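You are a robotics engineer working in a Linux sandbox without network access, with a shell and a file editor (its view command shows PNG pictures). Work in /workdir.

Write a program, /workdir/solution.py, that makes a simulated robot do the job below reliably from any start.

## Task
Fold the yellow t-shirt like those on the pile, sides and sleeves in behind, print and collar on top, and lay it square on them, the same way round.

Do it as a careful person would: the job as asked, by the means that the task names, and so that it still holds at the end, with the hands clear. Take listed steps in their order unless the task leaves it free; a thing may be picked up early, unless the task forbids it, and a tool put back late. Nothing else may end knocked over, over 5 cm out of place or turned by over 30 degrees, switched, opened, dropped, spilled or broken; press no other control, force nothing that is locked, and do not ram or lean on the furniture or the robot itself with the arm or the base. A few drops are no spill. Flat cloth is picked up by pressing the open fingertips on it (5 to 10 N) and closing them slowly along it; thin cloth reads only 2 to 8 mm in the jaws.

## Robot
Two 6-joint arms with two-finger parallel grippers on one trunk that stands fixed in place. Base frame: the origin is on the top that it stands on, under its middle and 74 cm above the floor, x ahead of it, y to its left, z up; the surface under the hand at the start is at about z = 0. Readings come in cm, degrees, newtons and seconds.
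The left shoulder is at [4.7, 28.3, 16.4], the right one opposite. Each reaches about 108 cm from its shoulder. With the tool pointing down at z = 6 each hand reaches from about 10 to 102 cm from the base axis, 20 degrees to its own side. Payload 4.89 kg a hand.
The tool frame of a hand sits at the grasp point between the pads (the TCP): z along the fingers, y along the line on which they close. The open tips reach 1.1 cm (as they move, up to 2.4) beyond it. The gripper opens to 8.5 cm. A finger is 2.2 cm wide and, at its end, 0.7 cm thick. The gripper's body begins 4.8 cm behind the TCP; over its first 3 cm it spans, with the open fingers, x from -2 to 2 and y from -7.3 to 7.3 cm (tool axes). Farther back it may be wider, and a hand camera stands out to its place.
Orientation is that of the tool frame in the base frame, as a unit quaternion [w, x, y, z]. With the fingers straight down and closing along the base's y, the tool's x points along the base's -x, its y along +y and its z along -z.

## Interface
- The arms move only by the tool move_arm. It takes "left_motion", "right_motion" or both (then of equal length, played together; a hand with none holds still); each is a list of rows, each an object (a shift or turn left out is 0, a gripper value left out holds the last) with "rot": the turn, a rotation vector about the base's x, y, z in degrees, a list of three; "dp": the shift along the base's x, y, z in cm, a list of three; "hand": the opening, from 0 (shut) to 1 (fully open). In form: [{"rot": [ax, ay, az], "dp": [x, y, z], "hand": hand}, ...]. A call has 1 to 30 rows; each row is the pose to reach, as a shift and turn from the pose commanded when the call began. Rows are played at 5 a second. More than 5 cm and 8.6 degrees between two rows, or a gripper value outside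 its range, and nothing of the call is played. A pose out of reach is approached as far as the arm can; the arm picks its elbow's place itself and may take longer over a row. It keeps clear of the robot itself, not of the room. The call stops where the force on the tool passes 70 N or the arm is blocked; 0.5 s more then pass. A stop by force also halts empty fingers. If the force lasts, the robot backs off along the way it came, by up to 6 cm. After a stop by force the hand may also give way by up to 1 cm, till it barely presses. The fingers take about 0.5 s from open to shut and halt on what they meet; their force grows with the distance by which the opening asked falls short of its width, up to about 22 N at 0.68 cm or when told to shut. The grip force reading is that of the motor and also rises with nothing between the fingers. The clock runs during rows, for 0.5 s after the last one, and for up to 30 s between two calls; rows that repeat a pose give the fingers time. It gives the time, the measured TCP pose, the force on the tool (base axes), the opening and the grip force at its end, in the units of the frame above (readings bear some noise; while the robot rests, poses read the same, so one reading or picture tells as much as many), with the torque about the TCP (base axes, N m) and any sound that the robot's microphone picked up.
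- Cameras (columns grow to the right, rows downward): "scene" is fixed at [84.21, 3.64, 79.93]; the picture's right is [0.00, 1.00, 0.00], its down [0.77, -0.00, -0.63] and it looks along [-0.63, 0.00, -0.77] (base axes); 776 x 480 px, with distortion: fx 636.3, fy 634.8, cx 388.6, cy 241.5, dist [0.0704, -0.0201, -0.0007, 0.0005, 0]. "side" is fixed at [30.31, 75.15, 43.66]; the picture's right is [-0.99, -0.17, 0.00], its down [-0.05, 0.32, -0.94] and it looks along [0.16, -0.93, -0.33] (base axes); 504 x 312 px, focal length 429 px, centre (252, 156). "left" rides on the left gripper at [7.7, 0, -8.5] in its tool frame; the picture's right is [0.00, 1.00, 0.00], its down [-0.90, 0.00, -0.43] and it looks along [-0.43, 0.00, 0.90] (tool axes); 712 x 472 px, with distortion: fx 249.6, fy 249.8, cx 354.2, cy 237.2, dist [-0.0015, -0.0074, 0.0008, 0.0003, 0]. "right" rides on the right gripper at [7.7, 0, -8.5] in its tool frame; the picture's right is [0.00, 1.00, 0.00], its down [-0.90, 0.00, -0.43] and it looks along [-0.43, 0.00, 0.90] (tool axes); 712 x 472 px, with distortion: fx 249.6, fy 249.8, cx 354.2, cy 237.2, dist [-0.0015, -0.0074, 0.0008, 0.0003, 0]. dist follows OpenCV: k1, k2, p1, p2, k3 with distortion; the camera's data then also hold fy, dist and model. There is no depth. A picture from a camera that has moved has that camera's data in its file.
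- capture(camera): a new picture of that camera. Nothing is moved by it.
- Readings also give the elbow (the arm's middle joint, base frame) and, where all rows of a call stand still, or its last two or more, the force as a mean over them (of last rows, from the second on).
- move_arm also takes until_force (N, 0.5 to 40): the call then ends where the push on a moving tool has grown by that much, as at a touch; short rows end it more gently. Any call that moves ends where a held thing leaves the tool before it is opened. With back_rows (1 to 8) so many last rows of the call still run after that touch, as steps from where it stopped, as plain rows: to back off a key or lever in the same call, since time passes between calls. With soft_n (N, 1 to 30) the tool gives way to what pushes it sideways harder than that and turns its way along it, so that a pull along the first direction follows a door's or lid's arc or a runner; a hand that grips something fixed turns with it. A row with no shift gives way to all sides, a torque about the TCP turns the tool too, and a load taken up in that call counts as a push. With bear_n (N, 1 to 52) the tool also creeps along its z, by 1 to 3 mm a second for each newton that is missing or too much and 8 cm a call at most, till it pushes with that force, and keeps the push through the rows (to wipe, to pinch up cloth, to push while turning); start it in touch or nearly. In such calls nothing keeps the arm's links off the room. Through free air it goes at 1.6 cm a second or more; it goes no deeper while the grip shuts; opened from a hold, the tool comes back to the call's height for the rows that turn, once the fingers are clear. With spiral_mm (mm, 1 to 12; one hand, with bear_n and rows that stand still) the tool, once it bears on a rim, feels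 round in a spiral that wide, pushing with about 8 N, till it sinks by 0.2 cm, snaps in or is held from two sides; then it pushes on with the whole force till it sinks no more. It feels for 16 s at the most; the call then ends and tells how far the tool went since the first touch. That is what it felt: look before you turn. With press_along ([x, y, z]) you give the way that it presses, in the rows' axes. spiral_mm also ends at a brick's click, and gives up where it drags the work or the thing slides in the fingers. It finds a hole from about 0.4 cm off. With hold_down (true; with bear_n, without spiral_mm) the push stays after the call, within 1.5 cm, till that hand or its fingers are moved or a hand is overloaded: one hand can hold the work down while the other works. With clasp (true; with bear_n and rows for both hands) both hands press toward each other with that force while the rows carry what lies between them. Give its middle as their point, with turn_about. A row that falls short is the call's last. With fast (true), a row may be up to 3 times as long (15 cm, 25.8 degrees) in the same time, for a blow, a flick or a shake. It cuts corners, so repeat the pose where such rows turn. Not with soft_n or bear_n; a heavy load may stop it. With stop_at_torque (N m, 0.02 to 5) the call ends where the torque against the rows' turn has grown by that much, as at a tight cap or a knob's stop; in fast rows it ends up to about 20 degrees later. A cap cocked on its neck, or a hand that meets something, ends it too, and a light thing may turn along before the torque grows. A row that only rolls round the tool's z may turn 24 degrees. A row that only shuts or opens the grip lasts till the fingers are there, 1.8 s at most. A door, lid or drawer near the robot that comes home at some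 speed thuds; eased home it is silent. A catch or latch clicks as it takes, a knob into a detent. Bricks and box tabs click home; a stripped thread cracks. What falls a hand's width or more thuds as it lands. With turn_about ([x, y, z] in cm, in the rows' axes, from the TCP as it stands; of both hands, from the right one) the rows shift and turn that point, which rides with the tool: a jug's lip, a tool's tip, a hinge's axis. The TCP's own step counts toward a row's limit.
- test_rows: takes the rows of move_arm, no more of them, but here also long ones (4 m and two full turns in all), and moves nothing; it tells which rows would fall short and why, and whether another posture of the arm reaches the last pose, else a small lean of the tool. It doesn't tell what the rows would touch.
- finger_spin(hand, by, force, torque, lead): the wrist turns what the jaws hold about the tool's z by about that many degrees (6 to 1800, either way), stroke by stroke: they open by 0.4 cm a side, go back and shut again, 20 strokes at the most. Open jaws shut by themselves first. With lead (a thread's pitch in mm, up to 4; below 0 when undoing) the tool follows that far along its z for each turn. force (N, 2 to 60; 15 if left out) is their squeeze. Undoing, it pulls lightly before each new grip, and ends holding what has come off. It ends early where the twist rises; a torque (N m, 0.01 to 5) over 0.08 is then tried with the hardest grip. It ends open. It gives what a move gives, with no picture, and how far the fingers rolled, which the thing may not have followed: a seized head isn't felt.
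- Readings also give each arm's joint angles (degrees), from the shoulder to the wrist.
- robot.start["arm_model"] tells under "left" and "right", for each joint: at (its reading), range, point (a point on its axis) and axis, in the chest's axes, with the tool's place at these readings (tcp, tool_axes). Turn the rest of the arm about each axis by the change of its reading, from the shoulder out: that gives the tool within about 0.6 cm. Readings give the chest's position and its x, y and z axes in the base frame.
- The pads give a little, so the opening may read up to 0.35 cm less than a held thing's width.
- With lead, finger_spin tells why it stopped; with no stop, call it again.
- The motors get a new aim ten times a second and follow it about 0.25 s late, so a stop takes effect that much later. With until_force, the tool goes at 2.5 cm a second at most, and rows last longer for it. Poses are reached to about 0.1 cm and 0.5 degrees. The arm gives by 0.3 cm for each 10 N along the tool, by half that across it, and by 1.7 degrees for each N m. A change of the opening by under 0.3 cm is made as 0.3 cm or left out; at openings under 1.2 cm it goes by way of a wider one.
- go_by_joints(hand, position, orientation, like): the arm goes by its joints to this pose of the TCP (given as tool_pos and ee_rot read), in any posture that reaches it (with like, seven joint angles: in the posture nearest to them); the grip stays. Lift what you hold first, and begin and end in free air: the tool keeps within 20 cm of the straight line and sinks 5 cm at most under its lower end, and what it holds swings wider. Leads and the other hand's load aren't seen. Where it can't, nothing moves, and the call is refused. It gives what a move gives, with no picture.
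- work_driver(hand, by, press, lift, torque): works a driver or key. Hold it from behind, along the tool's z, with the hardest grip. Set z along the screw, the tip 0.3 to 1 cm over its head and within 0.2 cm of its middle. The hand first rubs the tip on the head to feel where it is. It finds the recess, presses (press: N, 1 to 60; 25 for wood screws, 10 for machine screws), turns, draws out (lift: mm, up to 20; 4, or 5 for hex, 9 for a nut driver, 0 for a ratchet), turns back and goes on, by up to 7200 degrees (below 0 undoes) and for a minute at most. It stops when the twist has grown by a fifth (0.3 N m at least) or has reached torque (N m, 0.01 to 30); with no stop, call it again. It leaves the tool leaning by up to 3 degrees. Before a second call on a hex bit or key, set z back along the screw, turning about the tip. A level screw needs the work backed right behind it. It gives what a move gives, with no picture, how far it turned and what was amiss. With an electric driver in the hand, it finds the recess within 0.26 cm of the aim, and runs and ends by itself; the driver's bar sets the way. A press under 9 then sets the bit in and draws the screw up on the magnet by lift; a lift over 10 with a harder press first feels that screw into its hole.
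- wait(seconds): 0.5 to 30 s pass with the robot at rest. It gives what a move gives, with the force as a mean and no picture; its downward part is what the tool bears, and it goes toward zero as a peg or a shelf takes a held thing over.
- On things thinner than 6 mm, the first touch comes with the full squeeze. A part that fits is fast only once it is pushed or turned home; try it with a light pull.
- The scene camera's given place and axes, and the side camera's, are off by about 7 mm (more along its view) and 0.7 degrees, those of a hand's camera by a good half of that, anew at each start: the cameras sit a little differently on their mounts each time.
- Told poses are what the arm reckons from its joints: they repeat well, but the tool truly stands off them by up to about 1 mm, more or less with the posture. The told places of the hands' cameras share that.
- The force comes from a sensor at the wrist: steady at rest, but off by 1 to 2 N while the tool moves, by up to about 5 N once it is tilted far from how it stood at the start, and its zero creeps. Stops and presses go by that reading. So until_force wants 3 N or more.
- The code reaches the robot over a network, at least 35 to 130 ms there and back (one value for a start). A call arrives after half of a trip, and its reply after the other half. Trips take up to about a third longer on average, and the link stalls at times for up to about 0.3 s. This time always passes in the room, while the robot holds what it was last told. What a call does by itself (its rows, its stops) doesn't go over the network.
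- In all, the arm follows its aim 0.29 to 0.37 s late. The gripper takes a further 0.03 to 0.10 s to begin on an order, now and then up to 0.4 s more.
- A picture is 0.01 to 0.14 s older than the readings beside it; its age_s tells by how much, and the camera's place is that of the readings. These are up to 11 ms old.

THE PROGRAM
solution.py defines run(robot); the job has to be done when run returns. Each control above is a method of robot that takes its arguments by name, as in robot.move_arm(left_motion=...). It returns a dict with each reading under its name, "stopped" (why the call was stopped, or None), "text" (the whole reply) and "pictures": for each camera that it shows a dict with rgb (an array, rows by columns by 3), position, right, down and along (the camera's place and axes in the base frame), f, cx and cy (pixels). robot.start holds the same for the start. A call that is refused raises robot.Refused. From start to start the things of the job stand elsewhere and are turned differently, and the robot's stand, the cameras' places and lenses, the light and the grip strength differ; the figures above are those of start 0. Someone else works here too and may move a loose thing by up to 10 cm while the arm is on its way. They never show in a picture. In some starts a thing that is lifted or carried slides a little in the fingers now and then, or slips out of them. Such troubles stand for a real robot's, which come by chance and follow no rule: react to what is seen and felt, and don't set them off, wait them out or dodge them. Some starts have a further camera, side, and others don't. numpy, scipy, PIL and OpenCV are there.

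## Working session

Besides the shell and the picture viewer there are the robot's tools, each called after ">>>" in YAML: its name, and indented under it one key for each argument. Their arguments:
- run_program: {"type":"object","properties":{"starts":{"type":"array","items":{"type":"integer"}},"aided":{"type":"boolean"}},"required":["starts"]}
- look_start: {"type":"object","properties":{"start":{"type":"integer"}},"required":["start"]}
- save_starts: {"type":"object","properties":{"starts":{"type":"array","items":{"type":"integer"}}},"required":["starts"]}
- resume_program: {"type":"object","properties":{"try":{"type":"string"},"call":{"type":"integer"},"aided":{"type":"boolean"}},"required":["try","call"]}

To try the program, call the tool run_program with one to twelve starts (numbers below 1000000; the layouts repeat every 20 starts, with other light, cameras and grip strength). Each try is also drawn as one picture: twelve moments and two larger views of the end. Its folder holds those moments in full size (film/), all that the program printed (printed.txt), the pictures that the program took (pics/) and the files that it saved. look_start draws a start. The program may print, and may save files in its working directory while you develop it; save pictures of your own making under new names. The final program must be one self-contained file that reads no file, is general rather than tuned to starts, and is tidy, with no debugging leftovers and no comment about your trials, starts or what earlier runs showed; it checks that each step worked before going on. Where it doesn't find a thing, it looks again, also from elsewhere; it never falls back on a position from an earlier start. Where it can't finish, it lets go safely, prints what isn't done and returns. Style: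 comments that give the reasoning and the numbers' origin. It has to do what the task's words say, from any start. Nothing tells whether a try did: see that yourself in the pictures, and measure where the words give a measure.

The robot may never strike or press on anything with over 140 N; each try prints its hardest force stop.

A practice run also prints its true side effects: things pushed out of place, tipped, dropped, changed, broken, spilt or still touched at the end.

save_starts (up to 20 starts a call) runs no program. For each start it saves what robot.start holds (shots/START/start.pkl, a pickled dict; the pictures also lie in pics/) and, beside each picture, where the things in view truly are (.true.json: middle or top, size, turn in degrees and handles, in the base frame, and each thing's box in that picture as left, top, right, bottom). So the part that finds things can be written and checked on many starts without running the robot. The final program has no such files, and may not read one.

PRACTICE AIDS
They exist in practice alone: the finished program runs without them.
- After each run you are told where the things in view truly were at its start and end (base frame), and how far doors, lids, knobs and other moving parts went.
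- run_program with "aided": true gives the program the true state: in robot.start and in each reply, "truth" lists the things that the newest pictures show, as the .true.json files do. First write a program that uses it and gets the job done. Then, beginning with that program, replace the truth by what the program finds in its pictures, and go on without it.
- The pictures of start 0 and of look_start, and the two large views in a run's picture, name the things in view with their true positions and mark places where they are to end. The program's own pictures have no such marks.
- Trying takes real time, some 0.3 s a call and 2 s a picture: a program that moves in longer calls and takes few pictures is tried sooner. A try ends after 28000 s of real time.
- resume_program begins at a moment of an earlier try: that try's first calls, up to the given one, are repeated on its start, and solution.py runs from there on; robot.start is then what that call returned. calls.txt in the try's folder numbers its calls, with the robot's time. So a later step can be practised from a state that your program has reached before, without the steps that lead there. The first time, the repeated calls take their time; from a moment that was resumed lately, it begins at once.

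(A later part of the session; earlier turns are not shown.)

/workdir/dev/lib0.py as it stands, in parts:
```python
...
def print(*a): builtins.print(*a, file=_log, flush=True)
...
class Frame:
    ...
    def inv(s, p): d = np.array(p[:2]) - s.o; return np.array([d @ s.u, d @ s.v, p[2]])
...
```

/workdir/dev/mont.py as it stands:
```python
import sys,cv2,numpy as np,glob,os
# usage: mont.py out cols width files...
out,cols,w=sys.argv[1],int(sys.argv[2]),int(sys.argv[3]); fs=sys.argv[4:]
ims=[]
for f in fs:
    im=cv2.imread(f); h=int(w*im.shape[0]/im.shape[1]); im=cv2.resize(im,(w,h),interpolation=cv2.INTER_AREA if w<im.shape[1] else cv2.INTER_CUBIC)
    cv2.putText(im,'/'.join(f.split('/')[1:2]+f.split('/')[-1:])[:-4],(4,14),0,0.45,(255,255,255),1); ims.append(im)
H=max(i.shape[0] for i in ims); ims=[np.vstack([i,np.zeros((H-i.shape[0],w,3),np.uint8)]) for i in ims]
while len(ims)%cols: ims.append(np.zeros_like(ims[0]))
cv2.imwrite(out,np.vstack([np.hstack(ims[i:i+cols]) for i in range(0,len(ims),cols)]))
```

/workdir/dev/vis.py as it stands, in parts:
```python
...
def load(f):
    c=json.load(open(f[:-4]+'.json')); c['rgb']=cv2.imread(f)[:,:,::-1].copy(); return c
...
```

>>> run_program:
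  starts: [0,20,40,60,80,100,120,140,160,180,200,220]
  aided: true

```text
start 0: the program ran to its end; ended at 64 s after 29 calls; force stops 0; side effects: none; picture: runs/012_start0/film.png
truly, at the start (base frame, cm): yellow t-shirt middle [39.6, 5.7, 0.2], its own corners (two of the hem, then the upper outer ends) [[22.8, -13.4, 0.2], [16.3, 16.0, 0.3], [44.5, 30.4, 0.3], [54.4, -14.6, 0.3]], the middle of its top edge [57.2, 9.6, 0.2], 100% lying open; folded yellow t-shirt middle [42.8, -33.2, 3.0], turned -118.0 degrees; folded yellow t-shirt middle [42.5, -34.0, 1.0], turned -121.0 degrees; silk primula pot middle [74.0, 52.8, 6.5], turned -90.0 degrees
truly, at the end (base frame, cm): yellow t-shirt middle [45.8, 7.5, 1.1], its own corners (two of the hem, then the upper outer ends) [[55.9, 3.9, 0.7], [53.2, 14.9, 0.8], [48.6, 4.3, 0.9], [47.5, 11.7, 1.4]], the middle of its top edge [56.1, 9.8, 0.2], 31% lying open; folded yellow t-shirt middle [42.8, -33.2, 3.0], turned -118.0 degrees; folded yellow t-shirt middle [42.5, -34.0, 1.0], turned -121.0 degrees

start 20: the program ran to its end; ended at 64 s after 29 calls; force stops 0; side effects: none; picture: runs/012_start20/film.png
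truly, at the start (base frame, cm): yellow t-shirt middle [39.6, 5.7, 0.2], its own corners (two of the hem, then the upper outer ends) [[22.8, -13.4, 0.2], [16.3, 16.0, 0.3], [44.5, 30.4, 0.3], [54.4, -14.6, 0.3]], the middle of its top edge [57.2, 9.6, 0.2], 100% lying open; folded yellow t-shirt middle [42.8, -33.2, 3.0], turned -118.0 degrees; silk primula pot middle [74.0, 52.8, 6.5], turned -90.0 degrees; folded yellow t-shirt middle [42.5, -34.0, 1.0], turned -121.0 degrees
truly, at the end (base frame, cm): yellow t-shirt middle [46.1, 7.8, 1.1], its own corners (two of the hem, then the upper outer ends) [[56.4, 4.6, 0.8], [53.8, 14.8, 0.6], [48.1, 6.1, 0.9], [48.3, 10.9, 1.1]], the middle of its top edge [55.9, 10.1, 0.2], 31% lying open; folded yellow t-shirt middle [42.8, -33.2, 3.0], turned -118.0 degrees; folded yellow t-shirt middle [42.5, -34.0, 1.0], turned -121.0 degrees

start 40: the program ran to its end; ended at 62 s after 29 calls; force stops 0; side effects: none; picture: runs/012_start40/film.png
truly, at the start (base frame, cm): yellow t-shirt middle [39.6, 5.7, 0.2], its own corners (two of the hem, then the upper outer ends) [[22.8, -13.4, 0.2], [16.3, 16.0, 0.3], [44.5, 30.4, 0.3], [54.4, -14.6, 0.3]], the middle of its top edge [57.2, 9.6, 0.2], 100% lying open; folded yellow t-shirt middle [42.8, -33.2, 3.0], turned -118.0 degrees; folded yellow t-shirt middle [42.5, -34.0, 1.0], turned -121.0 degrees; silk primula pot middle [74.0, 52.8, 6.5], turned -90.0 degrees
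truly, at the end (base frame, cm): yellow t-shirt middle [45.8, 7.8, 1.1], its own corners (two of the hem, then the upper outer ends) [[55.7, 5.0, 0.6], [53.2, 15.1, 0.6], [48.8, 5.0, 0.8], [47.5, 11.5, 1.5]], the middle of its top edge [55.9, 10.0, 0.2], 31% lying open; folded yellow t-shirt middle [42.8, -33.2, 3.0], turned -118.0 degrees; folded yellow t-shirt middle [42.5, -34.0, 1.0], turned -121.0 degrees

start 60: the program ran to its end; ended at 66 s after 29 calls; force stops 0; side effects: none; picture: runs/012_start60/film.png
truly, at the start (base frame, cm): yellow t-shirt middle [39.6, 5.7, 0.2], its own corners (two of the hem, then the upper outer ends) [[22.8, -13.4, 0.2], [16.3, 16.0, 0.3], [44.5, 30.4, 0.3], [54.4, -14.6, 0.3]], the middle of its top edge [57.2, 9.6, 0.2], 100% lying open; folded yellow t-shirt middle [42.8, -33.2, 3.0], turned -118.0 degrees; folded yellow t-shirt middle [42.5, -34.0, 1.0], turned -121.0 degrees; silk primula pot middle [74.0, 52.8, 6.5], turned -90.0 degrees
truly, at the end (base frame, cm): yellow t-shirt middle [46.0, 7.6, 1.1], its own corners (two of the hem, then the upper outer ends) [[56.3, 4.7, 0.6], [53.8, 15.0, 0.7], [48.8, 4.8, 0.8], [47.5, 11.4, 1.3]], the middle of its top edge [55.8, 9.9, 0.2], 30% lying open; folded yellow t-shirt middle [42.8, -33.2, 3.0], turned -118.0 degrees; folded yellow t-shirt middle [42.5, -34.0, 1.0], turned -121.0 degrees

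start 80: the program ran to its end; ended at 70 s after 29 calls; force stops 0; side effects: none; picture: runs/012_start80/film.png
truly, at the start (base frame, cm): yellow t-shirt middle [39.6, 5.7, 0.2], its own corners (two of the hem, then the upper outer ends) [[22.8, -13.4, 0.2], [16.3, 16.0, 0.3], [44.5, 30.4, 0.3], [54.4, -14.6, 0.3]], the middle of its top edge [57.2, 9.6, 0.2], 100% lying open; silk primula pot middle [74.0, 52.8, 6.5], turned -90.0 degrees; folded yellow t-shirt middle [42.8, -33.2, 3.0], turned -118.0 degrees; folded yellow t-shirt middle [42.5, -34.0, 1.0], turned -121.0 degrees
truly, at the end (base frame, cm): yellow t-shirt middle [46.0, 7.5, 1.3], its own corners (two of the hem, then the upper outer ends) [[56.7, 4.5, 0.6], [53.8, 15.5, 0.7], [48.0, 5.7, 0.8], [47.1, 11.6, 1.5]], the middle of its top edge [55.7, 9.8, 0.2], 29% lying open; folded yellow t-shirt middle [42.8, -33.2, 3.0], turned -118.0 degrees; folded yellow t-shirt middle [42.5, -34.0, 1.0], turned -121.0 degrees

start 100: the program ran to its end; ended at 64 s after 29 calls; force stops 0; side effects: none; picture: runs/012_start100/film.png
truly, at the start (base frame, cm): yellow t-shirt middle [39.6, 5.7, 0.2], its own corners (two of the hem, then the upper outer ends) [[22.8, -13.4, 0.2], [16.3, 16.0, 0.3], [44.5, 30.4, 0.3], [54.4, -14.6, 0.3]], the middle of its top edge [57.2, 9.6, 0.2], 100% lying open; folded yellow t-shirt middle [42.8, -33.2, 3.0], turned -118.0 degrees; silk primula pot middle [74.0, 52.8, 6.5], turned -90.0 degrees; folded yellow t-shirt middle [42.5, -34.0, 1.0], turned -121.0 degrees
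truly, at the end (base frame, cm): yellow t-shirt middle [46.1, 7.7, 1.2], its own corners (two of the hem, then the upper outer ends) [[56.5, 4.4, 0.8], [53.7, 14.8, 0.6], [49.0, 4.9, 1.0], [47.6, 11.7, 1.6]], the middle of its top edge [56.0, 9.9, 0.2], 31% lying open; folded yellow t-shirt middle [42.8, -33.2, 3.0], turned -118.0 degrees; folded yellow t-shirt middle [42.5, -34.0, 1.0], turned -121.0 degrees

start 120: the program ran to its end; ended at 67 s after 29 calls; force stops 0; side effects: none; picture: runs/012_start120/film.png
truly, at the start (base frame, cm): yellow t-shirt middle [39.6, 5.7, 0.2], its own corners (two of the hem, then the upper outer ends) [[22.8, -13.4, 0.2], [16.3, 16.0, 0.3], [44.5, 30.4, 0.3], [54.4, -14.6, 0.3]], the middle of its top edge [57.2, 9.6, 0.2], 100% lying open; folded yellow t-shirt middle [42.8, -33.2, 3.0], turned -118.0 degrees; folded yellow t-shirt middle [42.5, -34.0, 1.0], turned -121.0 degrees; silk primula pot middle [74.0, 52.8, 6.5], turned -90.0 degrees
truly, at the end (base frame, cm): yellow t-shirt middle [46.1, 7.7, 1.1], its own corners (two of the hem, then the upper outer ends) [[56.5, 4.9, 0.7], [54.1, 15.6, 0.6], [48.9, 4.8, 0.6], [47.7, 11.4, 1.2]], the middle of its top edge [55.8, 9.9, 0.2], 30% lying open; folded yellow t-shirt middle [42.8, -33.2, 3.0], turned -118.0 degrees; folded yellow t-shirt middle [42.5, -34.0, 1.0], turned -121.0 degrees

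start 140: the program ran to its end; ended at 67 s after 29 calls; force stops 0; side effects: none; picture: runs/012_start140/film.png
truly, at the start (base frame, cm): yellow t-shirt middle [39.6, 5.7, 0.2], its own corners (two of the hem, then the upper outer ends) [[22.8, -13.4, 0.2], [16.3, 16.0, 0.3], [44.5, 30.4, 0.3], [54.4, -14.6, 0.3]], the middle of its top edge [57.2, 9.6, 0.2], 100% lying open; folded yellow t-shirt middle [42.8, -33.2, 3.0], turned -118.0 degrees; folded yellow t-shirt middle [42.5, -34.0, 1.0], turned -121.0 degrees; silk primula pot middle [74.0, 52.8, 6.5], turned -90.0 degrees
truly, at the end (base frame, cm): yellow t-shirt middle [45.9, 7.5, 1.1], its own corners (two of the hem, then the upper outer ends) [[56.5, 4.0, 0.6], [53.6, 14.9, 0.7], [48.5, 4.5, 1.2], [47.6, 11.2, 1.3]], the middle of its top edge [55.9, 9.6, 0.2], 31% lying open; folded yellow t-shirt middle [42.8, -33.2, 3.0], turned -118.0 degrees; folded yellow t-shirt middle [42.5, -34.0, 1.0], turned -121.0 degrees

start 160: the program ran to its end; ended at 64 s after 29 calls; force stops 0; side effects: none; picture: runs/012_start160/film.png
truly, at the start (base frame, cm): yellow t-shirt middle [39.6, 5.7, 0.2], its own corners (two of the hem, then the upper outer ends) [[22.8, -13.4, 0.2], [16.3, 16.0, 0.3], [44.5, 30.4, 0.3], [54.4, -14.6, 0.3]], the middle of its top edge [57.2, 9.6, 0.2], 100% lying open; folded yellow t-shirt middle [42.8, -33.2, 3.0], turned -118.0 degrees; folded yellow t-shirt middle [42.5, -34.0, 1.0], turned -121.0 degrees; silk primula pot middle [74.0, 52.8, 6.5], turned -90.0 degrees
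truly, at the end (base frame, cm): yellow t-shirt middle [45.8, 7.6, 1.2], its own corners (two of the hem, then the upper outer ends) [[56.2, 4.4, 0.7], [53.5, 14.6, 0.7], [48.7, 5.3, 1.4], [47.4, 11.6, 1.4]], the middle of its top edge [55.9, 9.9, 0.2], 30% lying open; folded yellow t-shirt middle [42.8, -33.2, 3.0], turned -118.0 degrees; folded yellow t-shirt middle [42.5, -34.0, 1.0], turned -121.0 degrees

start 180: the program ran to its end; ended at 66 s after 29 calls; force stops 0; side effects: none; picture: runs/012_start180/film.png
truly, at the start (base frame, cm): yellow t-shirt middle [39.6, 5.7, 0.2], its own corners (two of the hem, then the upper outer ends) [[22.8, -13.4, 0.2], [16.3, 16.0, 0.3], [44.5, 30.4, 0.3], [54.4, -14.6, 0.3]], the middle of its top edge [57.2, 9.6, 0.2], 100% lying open; folded yellow t-shirt middle [42.8, -33.2, 3.0], turned -118.0 degrees; folded yellow t-shirt middle [42.5, -34.0, 1.0], turned -121.0 degrees; silk primula pot middle [74.0, 52.8, 6.5], turned -90.0 degrees
truly, at the end (base frame, cm): yellow t-shirt middle [45.8, 7.7, 1.2], its own corners (two of the hem, then the upper outer ends) [[56.4, 4.0, 0.7], [53.1, 14.1, 0.6], [48.1, 5.6, 1.0], [47.7, 11.3, 1.3]], the middle of its top edge [55.9, 9.9, 0.2], 31% lying open; folded yellow t-shirt middle [42.8, -33.2, 3.0], turned -118.0 degrees; folded yellow t-shirt middle [42.5, -34.0, 1.0], turned -121.0 degrees

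start 200: the program ran to its end; ended at 64 s after 29 calls; force stops 0; side effects: none; picture: runs/012_start200/film.png
truly, at the start (base frame, cm): yellow t-shirt middle [39.6, 5.7, 0.2], its own corners (two of the hem, then the upper outer ends) [[22.8, -13.4, 0.2], [16.3, 16.0, 0.3], [44.5, 30.4, 0.3], [54.4, -14.6, 0.3]], the middle of its top edge [57.2, 9.6, 0.2], 100% lying open; silk primula pot middle [74.0, 52.8, 6.5], turned -90.0 degrees; folded yellow t-shirt middle [42.8, -33.2, 3.0], turned -118.0 degrees; folded yellow t-shirt middle [42.5, -34.0, 1.0], turned -121.0 degrees
truly, at the end (base frame, cm): yellow t-shirt middle [45.9, 7.6, 1.1], its own corners (two of the hem, then the upper outer ends) [[56.5, 4.4, 0.6], [53.9, 14.1, 0.6], [48.8, 4.7, 0.9], [47.5, 11.3, 1.3]], the middle of its top edge [55.8, 9.8, 0.2], 30% lying open; folded yellow t-shirt middle [42.8, -33.2, 3.0], turned -118.0 degrees; folded yellow t-shirt middle [42.5, -34.0, 1.0], turned -121.0 degrees

start 220: the program ran to its end; ended at 64 s after 29 calls; force stops 0; side effects: none; picture: runs/012_start220/film.png
truly, at the start (base frame, cm): yellow t-shirt middle [39.6, 5.7, 0.2], its own corners (two of the hem, then the upper outer ends) [[22.8, -13.4, 0.2], [16.3, 16.0, 0.3], [44.5, 30.4, 0.3], [54.4, -14.6, 0.3]], the middle of its top edge [57.2, 9.6, 0.2], 100% lying open; silk primula pot middle [74.0, 52.8, 6.5], turned -90.0 degrees; folded yellow t-shirt middle [42.8, -33.2, 3.0], turned -118.0 degrees; folded yellow t-shirt middle [42.5, -34.0, 1.0], turned -121.0 degrees
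truly, at the end (base frame, cm): yellow t-shirt middle [46.0, 6.8, 1.1], its own corners (two of the hem, then the upper outer ends) [[55.5, 7.3, 0.5], [55.4, 13.5, 0.6], [49.0, 4.9, 0.7], [45.0, -9.2, 0.7]], the middle of its top edge [55.8, 10.3, 0.2], 36% lying open; folded yellow t-shirt middle [42.8, -33.2, 3.0], turned -118.0 degrees; folded yellow t-shirt middle [42.5, -34.0, 1.0], turned -121.0 degrees
```

```bash
cd /workdir; tail -14 runs/012_start0/log.txt | cut -c1-250; for s in 220; do grep -A12 "^F" runs/012_start$s/log.txt | head -13 | cut -c1-200; done
```

```text
    ~~~~~~~~~~^^^^^^^^^^^^^^^^^^^^^^^^^^^^^^^^^^^^^^^^^^^^^^^^^^^^^^^^^^^^^^^^^^^^^^^^^
  File "solution.py", line 197, in edge_pinch
    b.play({h: [(t[0] + Z * 0.1, t[1], None)] * 3 for h, t in T.items()}, 'bear', bear_n=V['pf'], press_along=[0, 0, -1])
    ~~~~~~^^^^^^^^^^^^^^^^^^^^^^^^^^^^^^^^^^^^^^^^^^^^^^^^^^^^^^^^^^^^^^^^^^^^^^^^^^^^^^^^^^^^^^^^^^^^^^^^^^^^^^^^^^^^^^^
  File "solution.py", line 37, in play
    s.upd(s.r.move_arm(**args, **kw))
          ~~~~~~~~~~~~^^^^^^^^^^^^^^
    return self._answer()
           ~~~~~~~~~~~~^^
Refused: row 1 steps farther than a row can; nothing moved

F [19.01  1.57] 12.788696204077796
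[20.7] to stop=None | l [ 24.6  -11.68  10.04] F[-0.1  0.3  0.2] w3.44 g0.2 | r [ 51.36 -13.32   9.89] F[ 0.5 -0.2 -0.2] w3.44 g0.1
[21.8] over stop=None | l [ 24.56 -11.56   3.01] F[ 0.2  0.3 -0.3] w3.44 g0.0 | r [ 51.4  -13.32   3.01] F[0.7 0.  0.1] w3.44 g0.1
[23.3] bear stop=None | l [ 24.65 -11.73   2.52] F[-1.4  2.1  8.5] w3.48 g1.6 | r [ 51.44 -13.27   2.41] F[-0.7  0.2  8. ] w3.48 g1.0
[26.0] pinch stop=None | l [ 24.33 -10.27   2.65] F[ 0.5 -1.1  5. ] w0.33 g37.9 | r [ 51.92 -11.97   2.56] F[-0.9 -2.1  7.2] w0.22 g7.0
[29.5] arc stop=None | l [22.47 -2.35  3.01] F[ 0.8 -0.1 -0.1] w0.33 g38.7 | r [46.1   9.9   2.98] F[-1.3  2.3  0.3] w0.22 g6.4
   TRUTH laid own [ 0.68 -6.48  1.6 ] [0.59 4.41 1.5 ] [30.44 -4.11  0.7 ] [31.34  1.23  2.4 ] neck [38.32 -0.56  0.2 ] top 3.4 open 0.58
[30.8] open stop=None | l [22.47 -2.37  3.75] F[ 1.   0.  -0.7] w2.52 g0.0 | r [46.1   9.87  3.74] F[-1.2  2.5 -0.7] w2.59 g0.1
[32.7] up stop=None | l [21.59  1.53 11.75] F[ 1.1 -0.1 -0.8] w2.52 g0.1 | r [45.26 13.76 11.72] F[-1.   2.1 -0.4] w2.59 g0.0
[35.0] apart stop=None | l [34.52 23.47 18.05] F[-0.2 -0.1 -0.5] w2.52 g0.1 | r [ 42.91 -13.49  18.03] F[-0.2  0.9  0.6] w2.59 g0.1
   TRUTH done own [ 0.8  -0.05  1.4 ] [0.61 4.51 1.5 ] [30.18 -3.43  1.  ] [ 23.06 -16.28   0.7 ] neck [38.08  0.21  0.2 ] top 2.4 open 0.61
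F [18.9   3.85] 9.6887865603668
[39.0] to stop=None | l [17.64 17.88 13.94] F[-0.1  0.7  0.2] w3.85 g0.1 | r [22.34 -9.81 13.98] F[ 0.   0.6 -0.2] w3.81 g0.0
```

```bash
cd /workdir; grep -B5 "Traceback" runs/012_start0/log.txt | cut -c1-300
```

```text
345.8340814113617
[58.1] look stop=None | l [46.53  7.63 25.99] F[0.  0.4 0. ] w8.52 g0.1 | r [ 47.53 -18.79  26.03] F[-0.4  0.2 -0.1] w8.52 g0.0
extent 18.49999999999998 37.69999999999991 -10.200000000000014 9.199999999999918
[61.5] turn stop=None | l [57.42 15.85 15.96] F[-0.6  0.3  0.1] w4.28 g0.0 | r [40.5  -8.58 16.05] F[ 0.  -0.5  0.3] w4.23 g0.0
[63.9] to stop=None | l [55.93  7.54 13.34] F[0.4 0.5 0.1] w4.28 g0.0 | r [41.43 -5.18 12.8 ] F[ 0.  -0.1 -0.4] w4.2 g0.0
Traceback (most recent call last):
```

```bash
cd /workdir; ls runs/012_start220/film | tr '\n' ' '; for d in runs/012_*; do echo -n "${d##*start}: "; grep "\] pinch" $d/log.txt | grep -o "w[0-9.]* g[0-9.]*" | tr '\n' ' '; echo; done; f=(runs/012_start220/film/*); python dev/mont.py pics/m.png 3 600 ${f[@]:4:3}
```

```text
00_0s.png 01_6s.png 02_13s.png 03_18s.png 04_23s.png 05_30s.png 06_35s.png 07_40s.png 08_50s.png 09_58s.png 10_64s.png 11_64s.png 0: w0.32 g8.0 w0.24 g6.7 w0.27 g9.2 w0.36 g22.3 w0.41 g4.7 w0.53 g4.4 
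100: w0.41 g4.6 w0.36 g3.9 w0.29 g20.9 w0.43 g4.2 w0.65 g3.4 w0.65 g2.3 
120: w0.32 g28.9 w0.36 g10.9 w0.4 g19.6 w0.32 g28.8 w0.44 g6.5 w0.36 g28.8 
140: w0.36 g16.9 w0.31 g39.0 w0.31 g12.5 w0.36 g14.6 w0.53 g8.1 w0.39 g8.3 
160: w0.33 g36.9 w0.37 g6.5 w0.44 g9.0 w0.37 g13.4 w0.33 g36.8 w0.44 g6.7 
180: w0.44 g5.0 w0.35 g28.1 w0.35 g5.9 w0.33 g27.3 w0.44 g2.5 w0.53 g6.8 
20: w0.27 g14.2 w0.32 g10.8 w0.32 g42.8 w0.27 g6.4 w0.63 g8.8 w0.57 g5.8 
200: w0.32 g29.6 w0.35 g29.1 w0.32 g8.1 w0.32 g29.5 w0.45 g29.8 w0.35 g12.6 
220: w0.37 g39.0 w0.41 g14.5 w0.33 g37.9 w0.22 g7.0 w0.41 g13.1 w0.44 g5.6 
40: w0.37 g21.5 w0.41 g3.7 w0.33 g6.4 w0.37 g12.9 w0.48 g5.5 w0.37 g7.0 
60: w0.41 g8.3 w0.29 g10.8 w0.31 g6.6 w0.36 g9.1 w0.48 g7.8 w0.48 g6.7 
80: w0.31 g3.7 w0.23 g34.7 w0.44 g11.1 w0.39 g5.7 w0.57 g5.1 w0.47 g5.6 
```

View /workdir/pics/m.png

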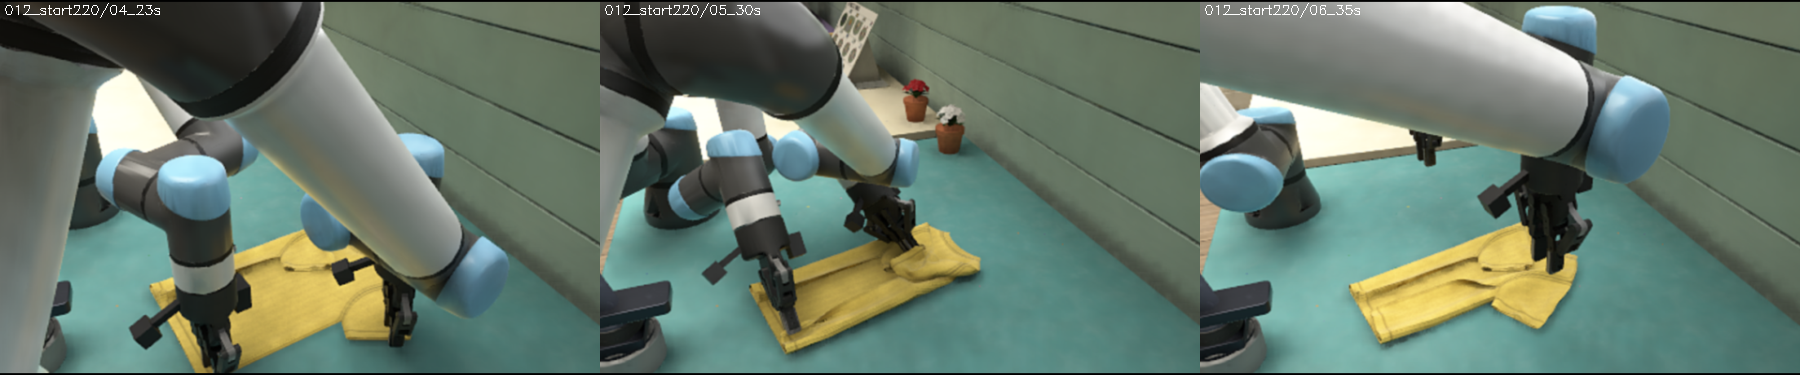

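```bash
cd /workdir; cat > dev/core.py <<'E'
import cv2
import numpy as np
from scipy.spatial.transform import Rotation

HANDS = ('left', 'right')
SIDE = {'left': 1, 'right': -1}
OTHER = {'left': 'right', 'right': 'left'}


class Trouble(Exception):
    """A step that can't be done or didn't work."""


# ---------------------------------------------------------------- plane geometry

def unit(angle):
    return np.array([np.cos(np.radians(angle)), np.sin(np.radians(angle))])


def heading(d):
    return np.degrees(np.arctan2(d[1], d[0]))


def wrap(angle):
    return (angle + 180) % 360 - 180


class Frame:
    """Axes on the table: u toward a shirt's collar, v to the left of that."""

    def __init__(self, origin, yaw):
        self.origin, self.yaw = np.array(origin[:2], float), float(yaw)
        self.u, self.v = unit(yaw), unit(yaw + 90)

    def __call__(self, u, v):
        return self.origin + np.multiply.outer(u, self.u) + np.multiply.outer(v, self.v)

    def local(self, xy):
        d = np.asarray(xy)[..., :2] - self.origin
        return np.stack([d @ self.u, d @ self.v], -1)

    def moved(self, u=0., v=0., turn=0.):
        return Frame(self(u, v), self.yaw + turn)


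# ---------------------------------------------------------------- hand poses
# A pose is seven numbers: the place of the shut fingertips (x, y, z), the yaw (the
# jaws close across it and the camera sits behind it), the lean (where the fingers
# point away from straight down, x and y in degrees) and the opening in cm.

TIP = 2.4        # the shut fingertips reach this far beyond the TCP
JAWS = 8.52      # the full opening
YAW, OPEN = 3, 6
DOWN = Rotation.from_quat([0, 1, 0, 0])


def pose(xy, z, yaw, lean=(0., 0.), opening=0.):
    return np.array([xy[0], xy[1], z, yaw, lean[0], lean[1], opening], float)


def altered(p, shift=(0., 0.), rise=0., **values):
    q = p + np.r_[shift, rise, 0, 0, 0, 0]
    for name, value in values.items():
        q[{'z': 2, 'yaw': YAW, 'lean': slice(4, 6), 'opening': OPEN}[name]] = value
    return q


def turn_of(p):
    zero = np.zeros_like(p[..., 0])
    lean = Rotation.from_rotvec(np.stack([p[..., 5], -p[..., 4], zero], -1), degrees=True)
    return lean * Rotation.from_rotvec(np.stack([zero, zero, p[..., YAW]], -1), degrees=True) * DOWN


def tcp_of(p):
    return p[..., :3] - turn_of(p).apply([0, 0, TIP])


def rows_through(ways, step):
    """Cuts the hands' waypoints into rows of equal count, within the limits of a row."""
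    rows = {hand: [] for hand in ways}
    for k in range(1, len(next(iter(ways.values())))):
        legs = {hand: (way[k - 1], way[k]) for hand, way in ways.items()}
        count = max(max(np.linalg.norm(b[:3] - a[:3]) / step,
                        np.hypot(b[YAW] - a[YAW], np.linalg.norm(b[4:6] - a[4:6])) / 7.5,
                        abs(b[OPEN] - a[OPEN]) / 3, 1) for a, b in legs.values())
        for hand, (a, b) in legs.items():
            rows[hand].extend(np.linspace(a, b, int(np.ceil(count - 1e-6)) + 1)[1:])
    return {hand: np.array(r) for hand, r in rows.items()}


# ---------------------------------------------------------------- room for the arms

class Arm:
    """One arm, elbow up, as a chain of balls. Its lengths come from the arm model."""

    # The hand in its tool frame (x, y, z, radius): body, wrist, camera and the box opposite.
    HAND = np.array([[0, 0, -8.5, 3.8], [0, 0, -12, 4.2], [0, 0, -16, 4.4], [0, 0, -20, 4.2],
                     [0, 0, -24, 4.3], [0, 0, -26.5, 4.3], [7.7, 0, -8.8, 2.3], [5, 0, -11, 1.3],
                     [-3.3, 0, -9.5, 2.0], [-3.3, 0, -12, 2.0]])
    # One finger: y when shut, y gained per cm of opening, z, radius.
    FINGER = np.array([[0.1, 0.5, 1.2, 1.2], [0.8, 0.5, -1.3, 1.3], [2.7, 0.3, -4.6, 2.1],
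                       [4.0, 0.14, -7.0, 2.1]])

    def __init__(self, model, chest):
        point = np.array(model['point']) + chest
        self.base = point[0]
        radial = point[6] - point[5]
        across = unit(heading(radial) + 90)
        self.shoulder_out = (point[1] - point[0])[:2] @ across
        self.wrist_out = (point[5] - point[0])[:2] @ across
        self.upper = np.hypot((point[3] - point[1])[:2] @ unit(heading(radial)), point[3][2] - point[1][2])
        self.fore = np.linalg.norm(point[4] - point[3])
        self.link = np.linalg.norm(radial[:2])
        self.tool = point[5][2] - (model['tcp'][2] + chest[2])
        self.spin_limit = model['range'][6][1]

    def posture(self, poses):
        """Balls of the hand and of the links, spare reach in cm, and the last joint's angle."""
        axes = turn_of(poses).as_matrix()
        tcp = poses[:, :3] - TIP * axes[:, :, 2]
        wrist = tcp - self.tool * axes[:, :, 2]
        away = (wrist - self.base)[:, :2]
        far = np.linalg.norm(away, axis=1)
        swing = np.arctan2(away[:, 1], away[:, 0]) - np.arcsin(np.clip(self.wrist_out / far, -1, 1))
        radial = np.c_[np.cos(swing), np.sin(swing), 0 * swing]
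        across = np.c_[-np.sin(swing), np.cos(swing), 0 * swing]
        link = np.cross(axes[:, :, 2], across)
        link /= np.linalg.norm(link, axis=1)[:, None]
        knee = wrist - self.link * link
        end = knee - self.wrist_out * across
        out, up = np.sum((end - self.base) * radial, 1), end[:, 2] - self.base[2]
        span = np.hypot(out, up)
        rise = np.arctan2(up, out) + np.arccos(np.clip(
            (self.upper ** 2 + span ** 2 - self.fore ** 2) / (2 * self.upper * span), -1, 1))
        elbow = self.base + self.upper * (np.cos(rise)[:, None] * radial + np.outer(np.sin(rise), [0, 0, 1]))
        spare = np.minimum.reduce([self.upper + self.fore - 1 - span, span - 14, far - abs(self.wrist_out) - 2])
        spin = np.degrees(np.arctan2(-np.sum(link * axes[:, :, 1], 1), -np.sum(link * axes[:, :, 0], 1)))

        def chain(a, b, count, radius):
            t = np.linspace(0, 1, count)[None, :, None]
            return np.dstack([a[:, None] + t * (b - a)[:, None], np.full((len(a), count), radius)])

        local = np.tile(self.HAND, (len(poses), 1, 1))
        for sign in (1, -1):
            finger = np.tile(self.FINGER, (len(poses), 1, 1))
            finger[:, :, 1] = sign * (finger[:, :, 0] + finger[:, :, 1] * poses[:, OPEN, None])
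            finger[:, :, 0] = 0
            local = np.hstack([local, finger])
        hand = np.dstack([tcp[:, None] + local[:, :, :3] @ axes.transpose(0, 2, 1), local[:, :, 3]])
        foot, side = self.base + 0 * tcp, self.shoulder_out * across
        root = np.hstack([chain(foot * [1, 1, 0.1], foot, 4, 7.0), chain(foot, foot + 1.1 * side, 4, 6.2),
                          chain(foot + side, elbow + side, 9, 5.4)])
        links = np.hstack([chain(elbow + 1.1 * side, elbow, 4, 6.0), chain(elbow, end, 10, 4.2),
                           chain(end - 0.1 * (knee - end), knee, 4, 4.2), chain(knee - 2 * link, wrist, 4, 4.3)])
        return hand, links, root, spare, spin


def gap(a, b):
    """The least distance between two sets of balls, row by row."""
    d = np.linalg.norm(a[:, :, None, :3] - b[:, None, :, :3], axis=-1)
    return (d - a[:, :, None, 3] - b[:, None, :, 3]).min((1, 2))


# The camera mast between the arms: its foot, its bracket and the pole, which leans back.
MAST = np.array([[0, 0, 1.5, 5.2], [0, 0, 5, 4.5], [3, 0, 6, 3.5]]
                + [[-0.0 * z, 0, z, 2.8] for z in range(8, 80, 4)])
HOVER = 12.      # fingertips this high clear the pile with a shirt on it


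class Arms:
    """Moves the two hands, and only where there is room."""

    def __init__(self, robot):
        self.robot, self.reading = robot, robot.start
        chest = np.array(robot.start['chest position'])
        self.arm = {hand: Arm(robot.start['arm_model'][hand], chest) for hand in HANDS}
        self.walls = []      # (outward direction, distance)
        self.asked = {hand: robot.start[hand + '_grip_width'] for hand in HANDS}
        self.dice = np.random.default_rng(0)

    def now(self, hand):
        w, x, y, z = self.reading[hand + '_ee_rot']
        turn = Rotation.from_quat([x, y, z, w])
        along = turn.apply([0, 0, 1])
        lean = np.degrees(np.arccos(min(1, -along[2]))) * unit(heading(along))
        upright = turn_of(pose((0, 0), 0, 0, lean)).inv() * turn
        tip = np.array(self.reading[hand + '_tool_pos']) + TIP * along
        return pose(tip, tip[2], -heading(upright.apply([1, 0, 0])), lean, self.asked[hand])

    def width(self, hand):
        return self.reading[hand + '_grip_width']

    def margins(self, rows):
        """The room left along these rows, in cm, by kind. A hand left out isn't counted."""
        found, balls = {}, {}
        for hand, poses in rows.items():
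            tool, links, root, spare, spin = self.arm[hand].posture(poses)
            moving = np.hstack([tool, links])
            balls[hand] = np.hstack([moving, root])
            found[hand + ' reach'] = spare.min()
            spin = np.degrees(np.unwrap(np.radians(spin)))
            found[hand + ' wrist'] = (self.arm[hand].spin_limit - 3 - abs(spin).max()) / 4
            found[hand + ' own arm'] = gap(tool, root).min() - 1
            found[hand + ' mast'] = gap(balls[hand], MAST[None]).min() - 1
            for outward, distance in self.walls:
                found[hand + ' wall'] = min(found.get(hand + ' wall', 99),
                                            (distance - moving[:, :, :2] @ outward - moving[:, :, 3]).min() - 1)
        if len(balls) == 2:
            found['other arm'] = gap(balls['left'], balls['right']).min() - 1
        return found

    def room(self, rows):
        return min(self.margins(rows).values())

    def move(self, ways, step=4., **options):
        """Takes the hands through their waypoints, and checks that they got there."""
        starts = {hand: self.now(hand) for hand in ways}
        ways = {hand: np.atleast_2d(way).copy() for hand, way in ways.items()}
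        for hand, way in ways.items():
            starts[hand][YAW] = way[0, YAW] - self.yaw_change(hand, starts[hand], way[0])
        rows = rows_through({hand: np.vstack([starts[hand], way]) for hand, way in ways.items()}, step)
        count = len(next(iter(rows.values())))
        for part in np.array_split(np.arange(count), int(np.ceil(count / 30))):
            motions = {}
            for hand, poses in rows.items():
                here = self.now(hand)
                shifts = tcp_of(poses[part]) - tcp_of(here)
                turns = (turn_of(poses[part]) * turn_of(here).inv()).as_rotvec(degrees=True)
                motions[hand + '_motion'] = [
                    {'dp': shift.tolist(), 'rot': turn.tolist(), 'hand': float(np.clip(p[OPEN] / JAWS, 0, 1))}
                    for shift, turn, p in zip(shifts, turns, poses[part])]
                self.asked[hand] = poses[part[-1], OPEN]
            self.reading = self.robot.move_arm(**motions, **options)
            self.note(options)
            if self.reading['stopped']:
                if 'until_force' in options:
                    return
                raise Trouble('the move was stopped: ' + self.reading['stopped'])
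            for hand, poses in rows.items():
                if np.linalg.norm(self.now(hand)[:2] - poses[part[-1], :2]) > 1.5:
                    raise Trouble(f'the {hand} hand fell short')

    def note(self, options):
        pass

    def yaw_change(self, hand, a, b):
        """The turn from one yaw to another, the way round that the last joint allows."""
        short = wrap(b[YAW] - a[YAW])
        way = np.linspace(a, altered(b, yaw=a[YAW] + short), 12)
        spin = np.degrees(np.unwrap(np.radians(self.arm[hand].posture(way)[4])))
        return short - 360 * np.sign(short) * (abs(spin[-1]) > 180)

    def route(self, starts, goals, vias):
        """Waypoints for both hands, with the yaw running on without jumps."""
        ways = {}
        for hand in HANDS:
            way = [starts[hand]]
            for p in [via[hand] for via in vias] + [goals[hand]]:
                way.append(altered(p, yaw=way[-1][YAW] + self.yaw_change(hand, way[-1], p)))
            ways[hand] = np.array(way)
        return ways

    def plan_travel(self, starts, goals):
        """A free way to the goals: straight if there is room, else by random places between."""
        need = min(1.5, *(self.room({h: ends[h][None] for h in HANDS}) - 0.3 for ends in (starts, goals)))
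        best, found = None, 0
        for trial in range(400):
            vias = []
            for k in range(0 if trial == 0 else 1 + (trial > 120)):
                via = {}
                for hand in HANDS:
                    a, b = starts[hand], goals[hand]
                    p = a + self.dice.choice([0, 0.5, 1]) * (altered(b, yaw=a[YAW] + self.yaw_change(hand, a, b)) - a)
                    if self.dice.random() < 0.8:
                        p = altered(p, self.dice.normal([0, 10 * SIDE[hand]], 10), self.dice.uniform(0, 15))
                        p[4:6] *= self.dice.random()
                    via[hand] = p
                vias.append(via)
            ways = self.route(starts, goals, vias)
            rows = rows_through(ways, 4.)
            if (best is None or len(rows['left']) < best[0]) and self.room(rows) >= need:
                best, found = (len(rows['left']), ways), found + 1
                if trial == 0:
                    break
            if best is not None and trial > 60:
                break
        if best is None:
            raise Trouble('no free way for the arms')
        return best[1]

    def travel(self, goals):
        """Goes through free air. A hand without a goal stays, or steps aside if it has to."""
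        lifted = {hand: altered(self.now(hand), z=max(self.now(hand)[2], HOVER)) for hand in HANDS}
        ends = {hand: altered(goals[hand], z=max(goals[hand][2], HOVER)) if hand in goals else lifted[hand]
                for hand in HANDS}
        ways = self.plan_travel(lifted, ends)
        self.move({hand: np.vstack([ways[hand], altered(ways[hand][-1], z=goals.get(hand, ends[hand])[2])])
                   for hand in HANDS}, step=4.5)

    def picture(self, camera):
        return self.robot.capture(camera=camera)['pictures'][camera]
E
cat > dev/t1.py <<'E'
import sys,pickle,time; sys.path.insert(0,'dev')
from core import *
class R: pass
r=R(); r.start=pickle.load(open('shots/0/start.pkl','rb'))
print([k for k in r.start if 'chest' in k])
A=Arms(r)
for h in HANDS:
    a=A.arm[h]; print(vars(a)); p=A.now(h); hand,links,root,spare,spin=a.posture(p[None]); print(p.round(2), links[0,3].round(1), r.start[h+'_elbow'], spare, spin, r.start[h+'_joint angles'])
p=pose((40,5),3,70,(20,-25)); q=turn_of(p).as_quat(); A.reading=dict(r.start); A.reading['left_ee_rot']=[q[3],*q[:3]]; A.reading['left_tool_pos']=tcp_of(p); print(A.now('left'))
A.reading=r.start
F=Frame((19.55,1.3),12.43)
s={'left':pose(F(28,-8),12,F.yaw-31,40*F.v,2.5),'right':pose(F(2.5,0),12,F.yaw,40*F.v,2.5)}
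g={'right':pose(F(28,-22),12,F.yaw-31,(0,0),3.5),'left':pose(F(2.5,-14),12,F.yaw,(0,0),3.5)}
for e in (s,g): print({k:round(v,1) for k,v in A.margins({h:e[h][None] for h in HANDS}).items()})
t=time.time(); w=A.plan_travel(s,g); print(time.time()-t); print(w['left'].round(0), w['right'].round(0), len(rows_through(w,4)['left']))
E
python dev/t1.py
```

```text
['chest position', 'chest axes']
{'base': array([ 6.  , 42.01, 16.42]), 'shoulder_out': np.float64(-13.804219218396275), 'wrist_out': np.float64(-13.420095765609078), 'upper': np.float64(42.5006719384112), 'fore': np.float64(39.20358401983166), 'link': np.float64(10.006158103887826), 'tool': np.float64(24.21), 'spin_limit': 175.0}
[61.69 23.14 26.95 -0.    0.    0.    8.52] [14.3 41.2 58.1  6. ] [14.19, 40.5, 58.09] [20.61109359] [5.52540296] [5.5, 11.3, 0.0, 85.4, 96.7, 90.0, 5.5]
{'base': array([  6.  , -41.99,  16.42]), 'shoulder_out': np.float64(13.794841307580146), 'wrist_out': np.float64(13.34773072075708), 'upper': np.float64(42.498892144461806), 'fore': np.float64(39.19575869912458), 'link': np.float64(10.001999800039988), 'tool': np.float64(24.200000000000003), 'spin_limit': 175.0}
[ 58.22 -17.7   23.33  -0.     0.     0.11   8.52] [ 13.5 -40.5  58.2   6. ] [13.39, -39.82, 58.19] [23.78408839] [-11.49615368] [11.5, 10.4, 0.0, 91.8, 102.2, 89.9, 11.4]
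[ 40.     5.     3.    70.    20.   -25.     8.52]
{'left reach': np.float64(11.6), 'left wrist': np.float64(35.5), 'left own arm': np.float64(32.0), 'left mast': np.float64(10.9), 'right reach': np.float64(11.0), 'right wrist': np.float64(37.2), 'right own arm': np.float64(19.1), 'right mast': np.float64(11.3), 'other arm': np.float64(10.6)}
{'left reach': np.float64(30.1), 'left wrist': np.float64(25.7), 'left own arm': np.float64(36.5), 'left mast': np.float64(10.5), 'right reach': np.float64(33.3), 'right wrist': np.float64(34.1), 'right own arm': np.float64(35.0), 'right mast': np.float64(17.0), 'other arm': np.float64(6.6)}
0.3687164783477783
[[ 49.  -0.  12. -19.  -9.  39.   2.]
 [ 36.   9.  25. -19.  -1.   7.   2.]
 [ 25. -12.  12.  12.   0.   0.   4.]] [[ 22.   2.  12.  12.  -9.  39.   2.]
 [ 30. -13.  20.  12.  -1.   6.   2.]
 [ 52. -14.  12. -19.   0.   0.   4.]] 13
```

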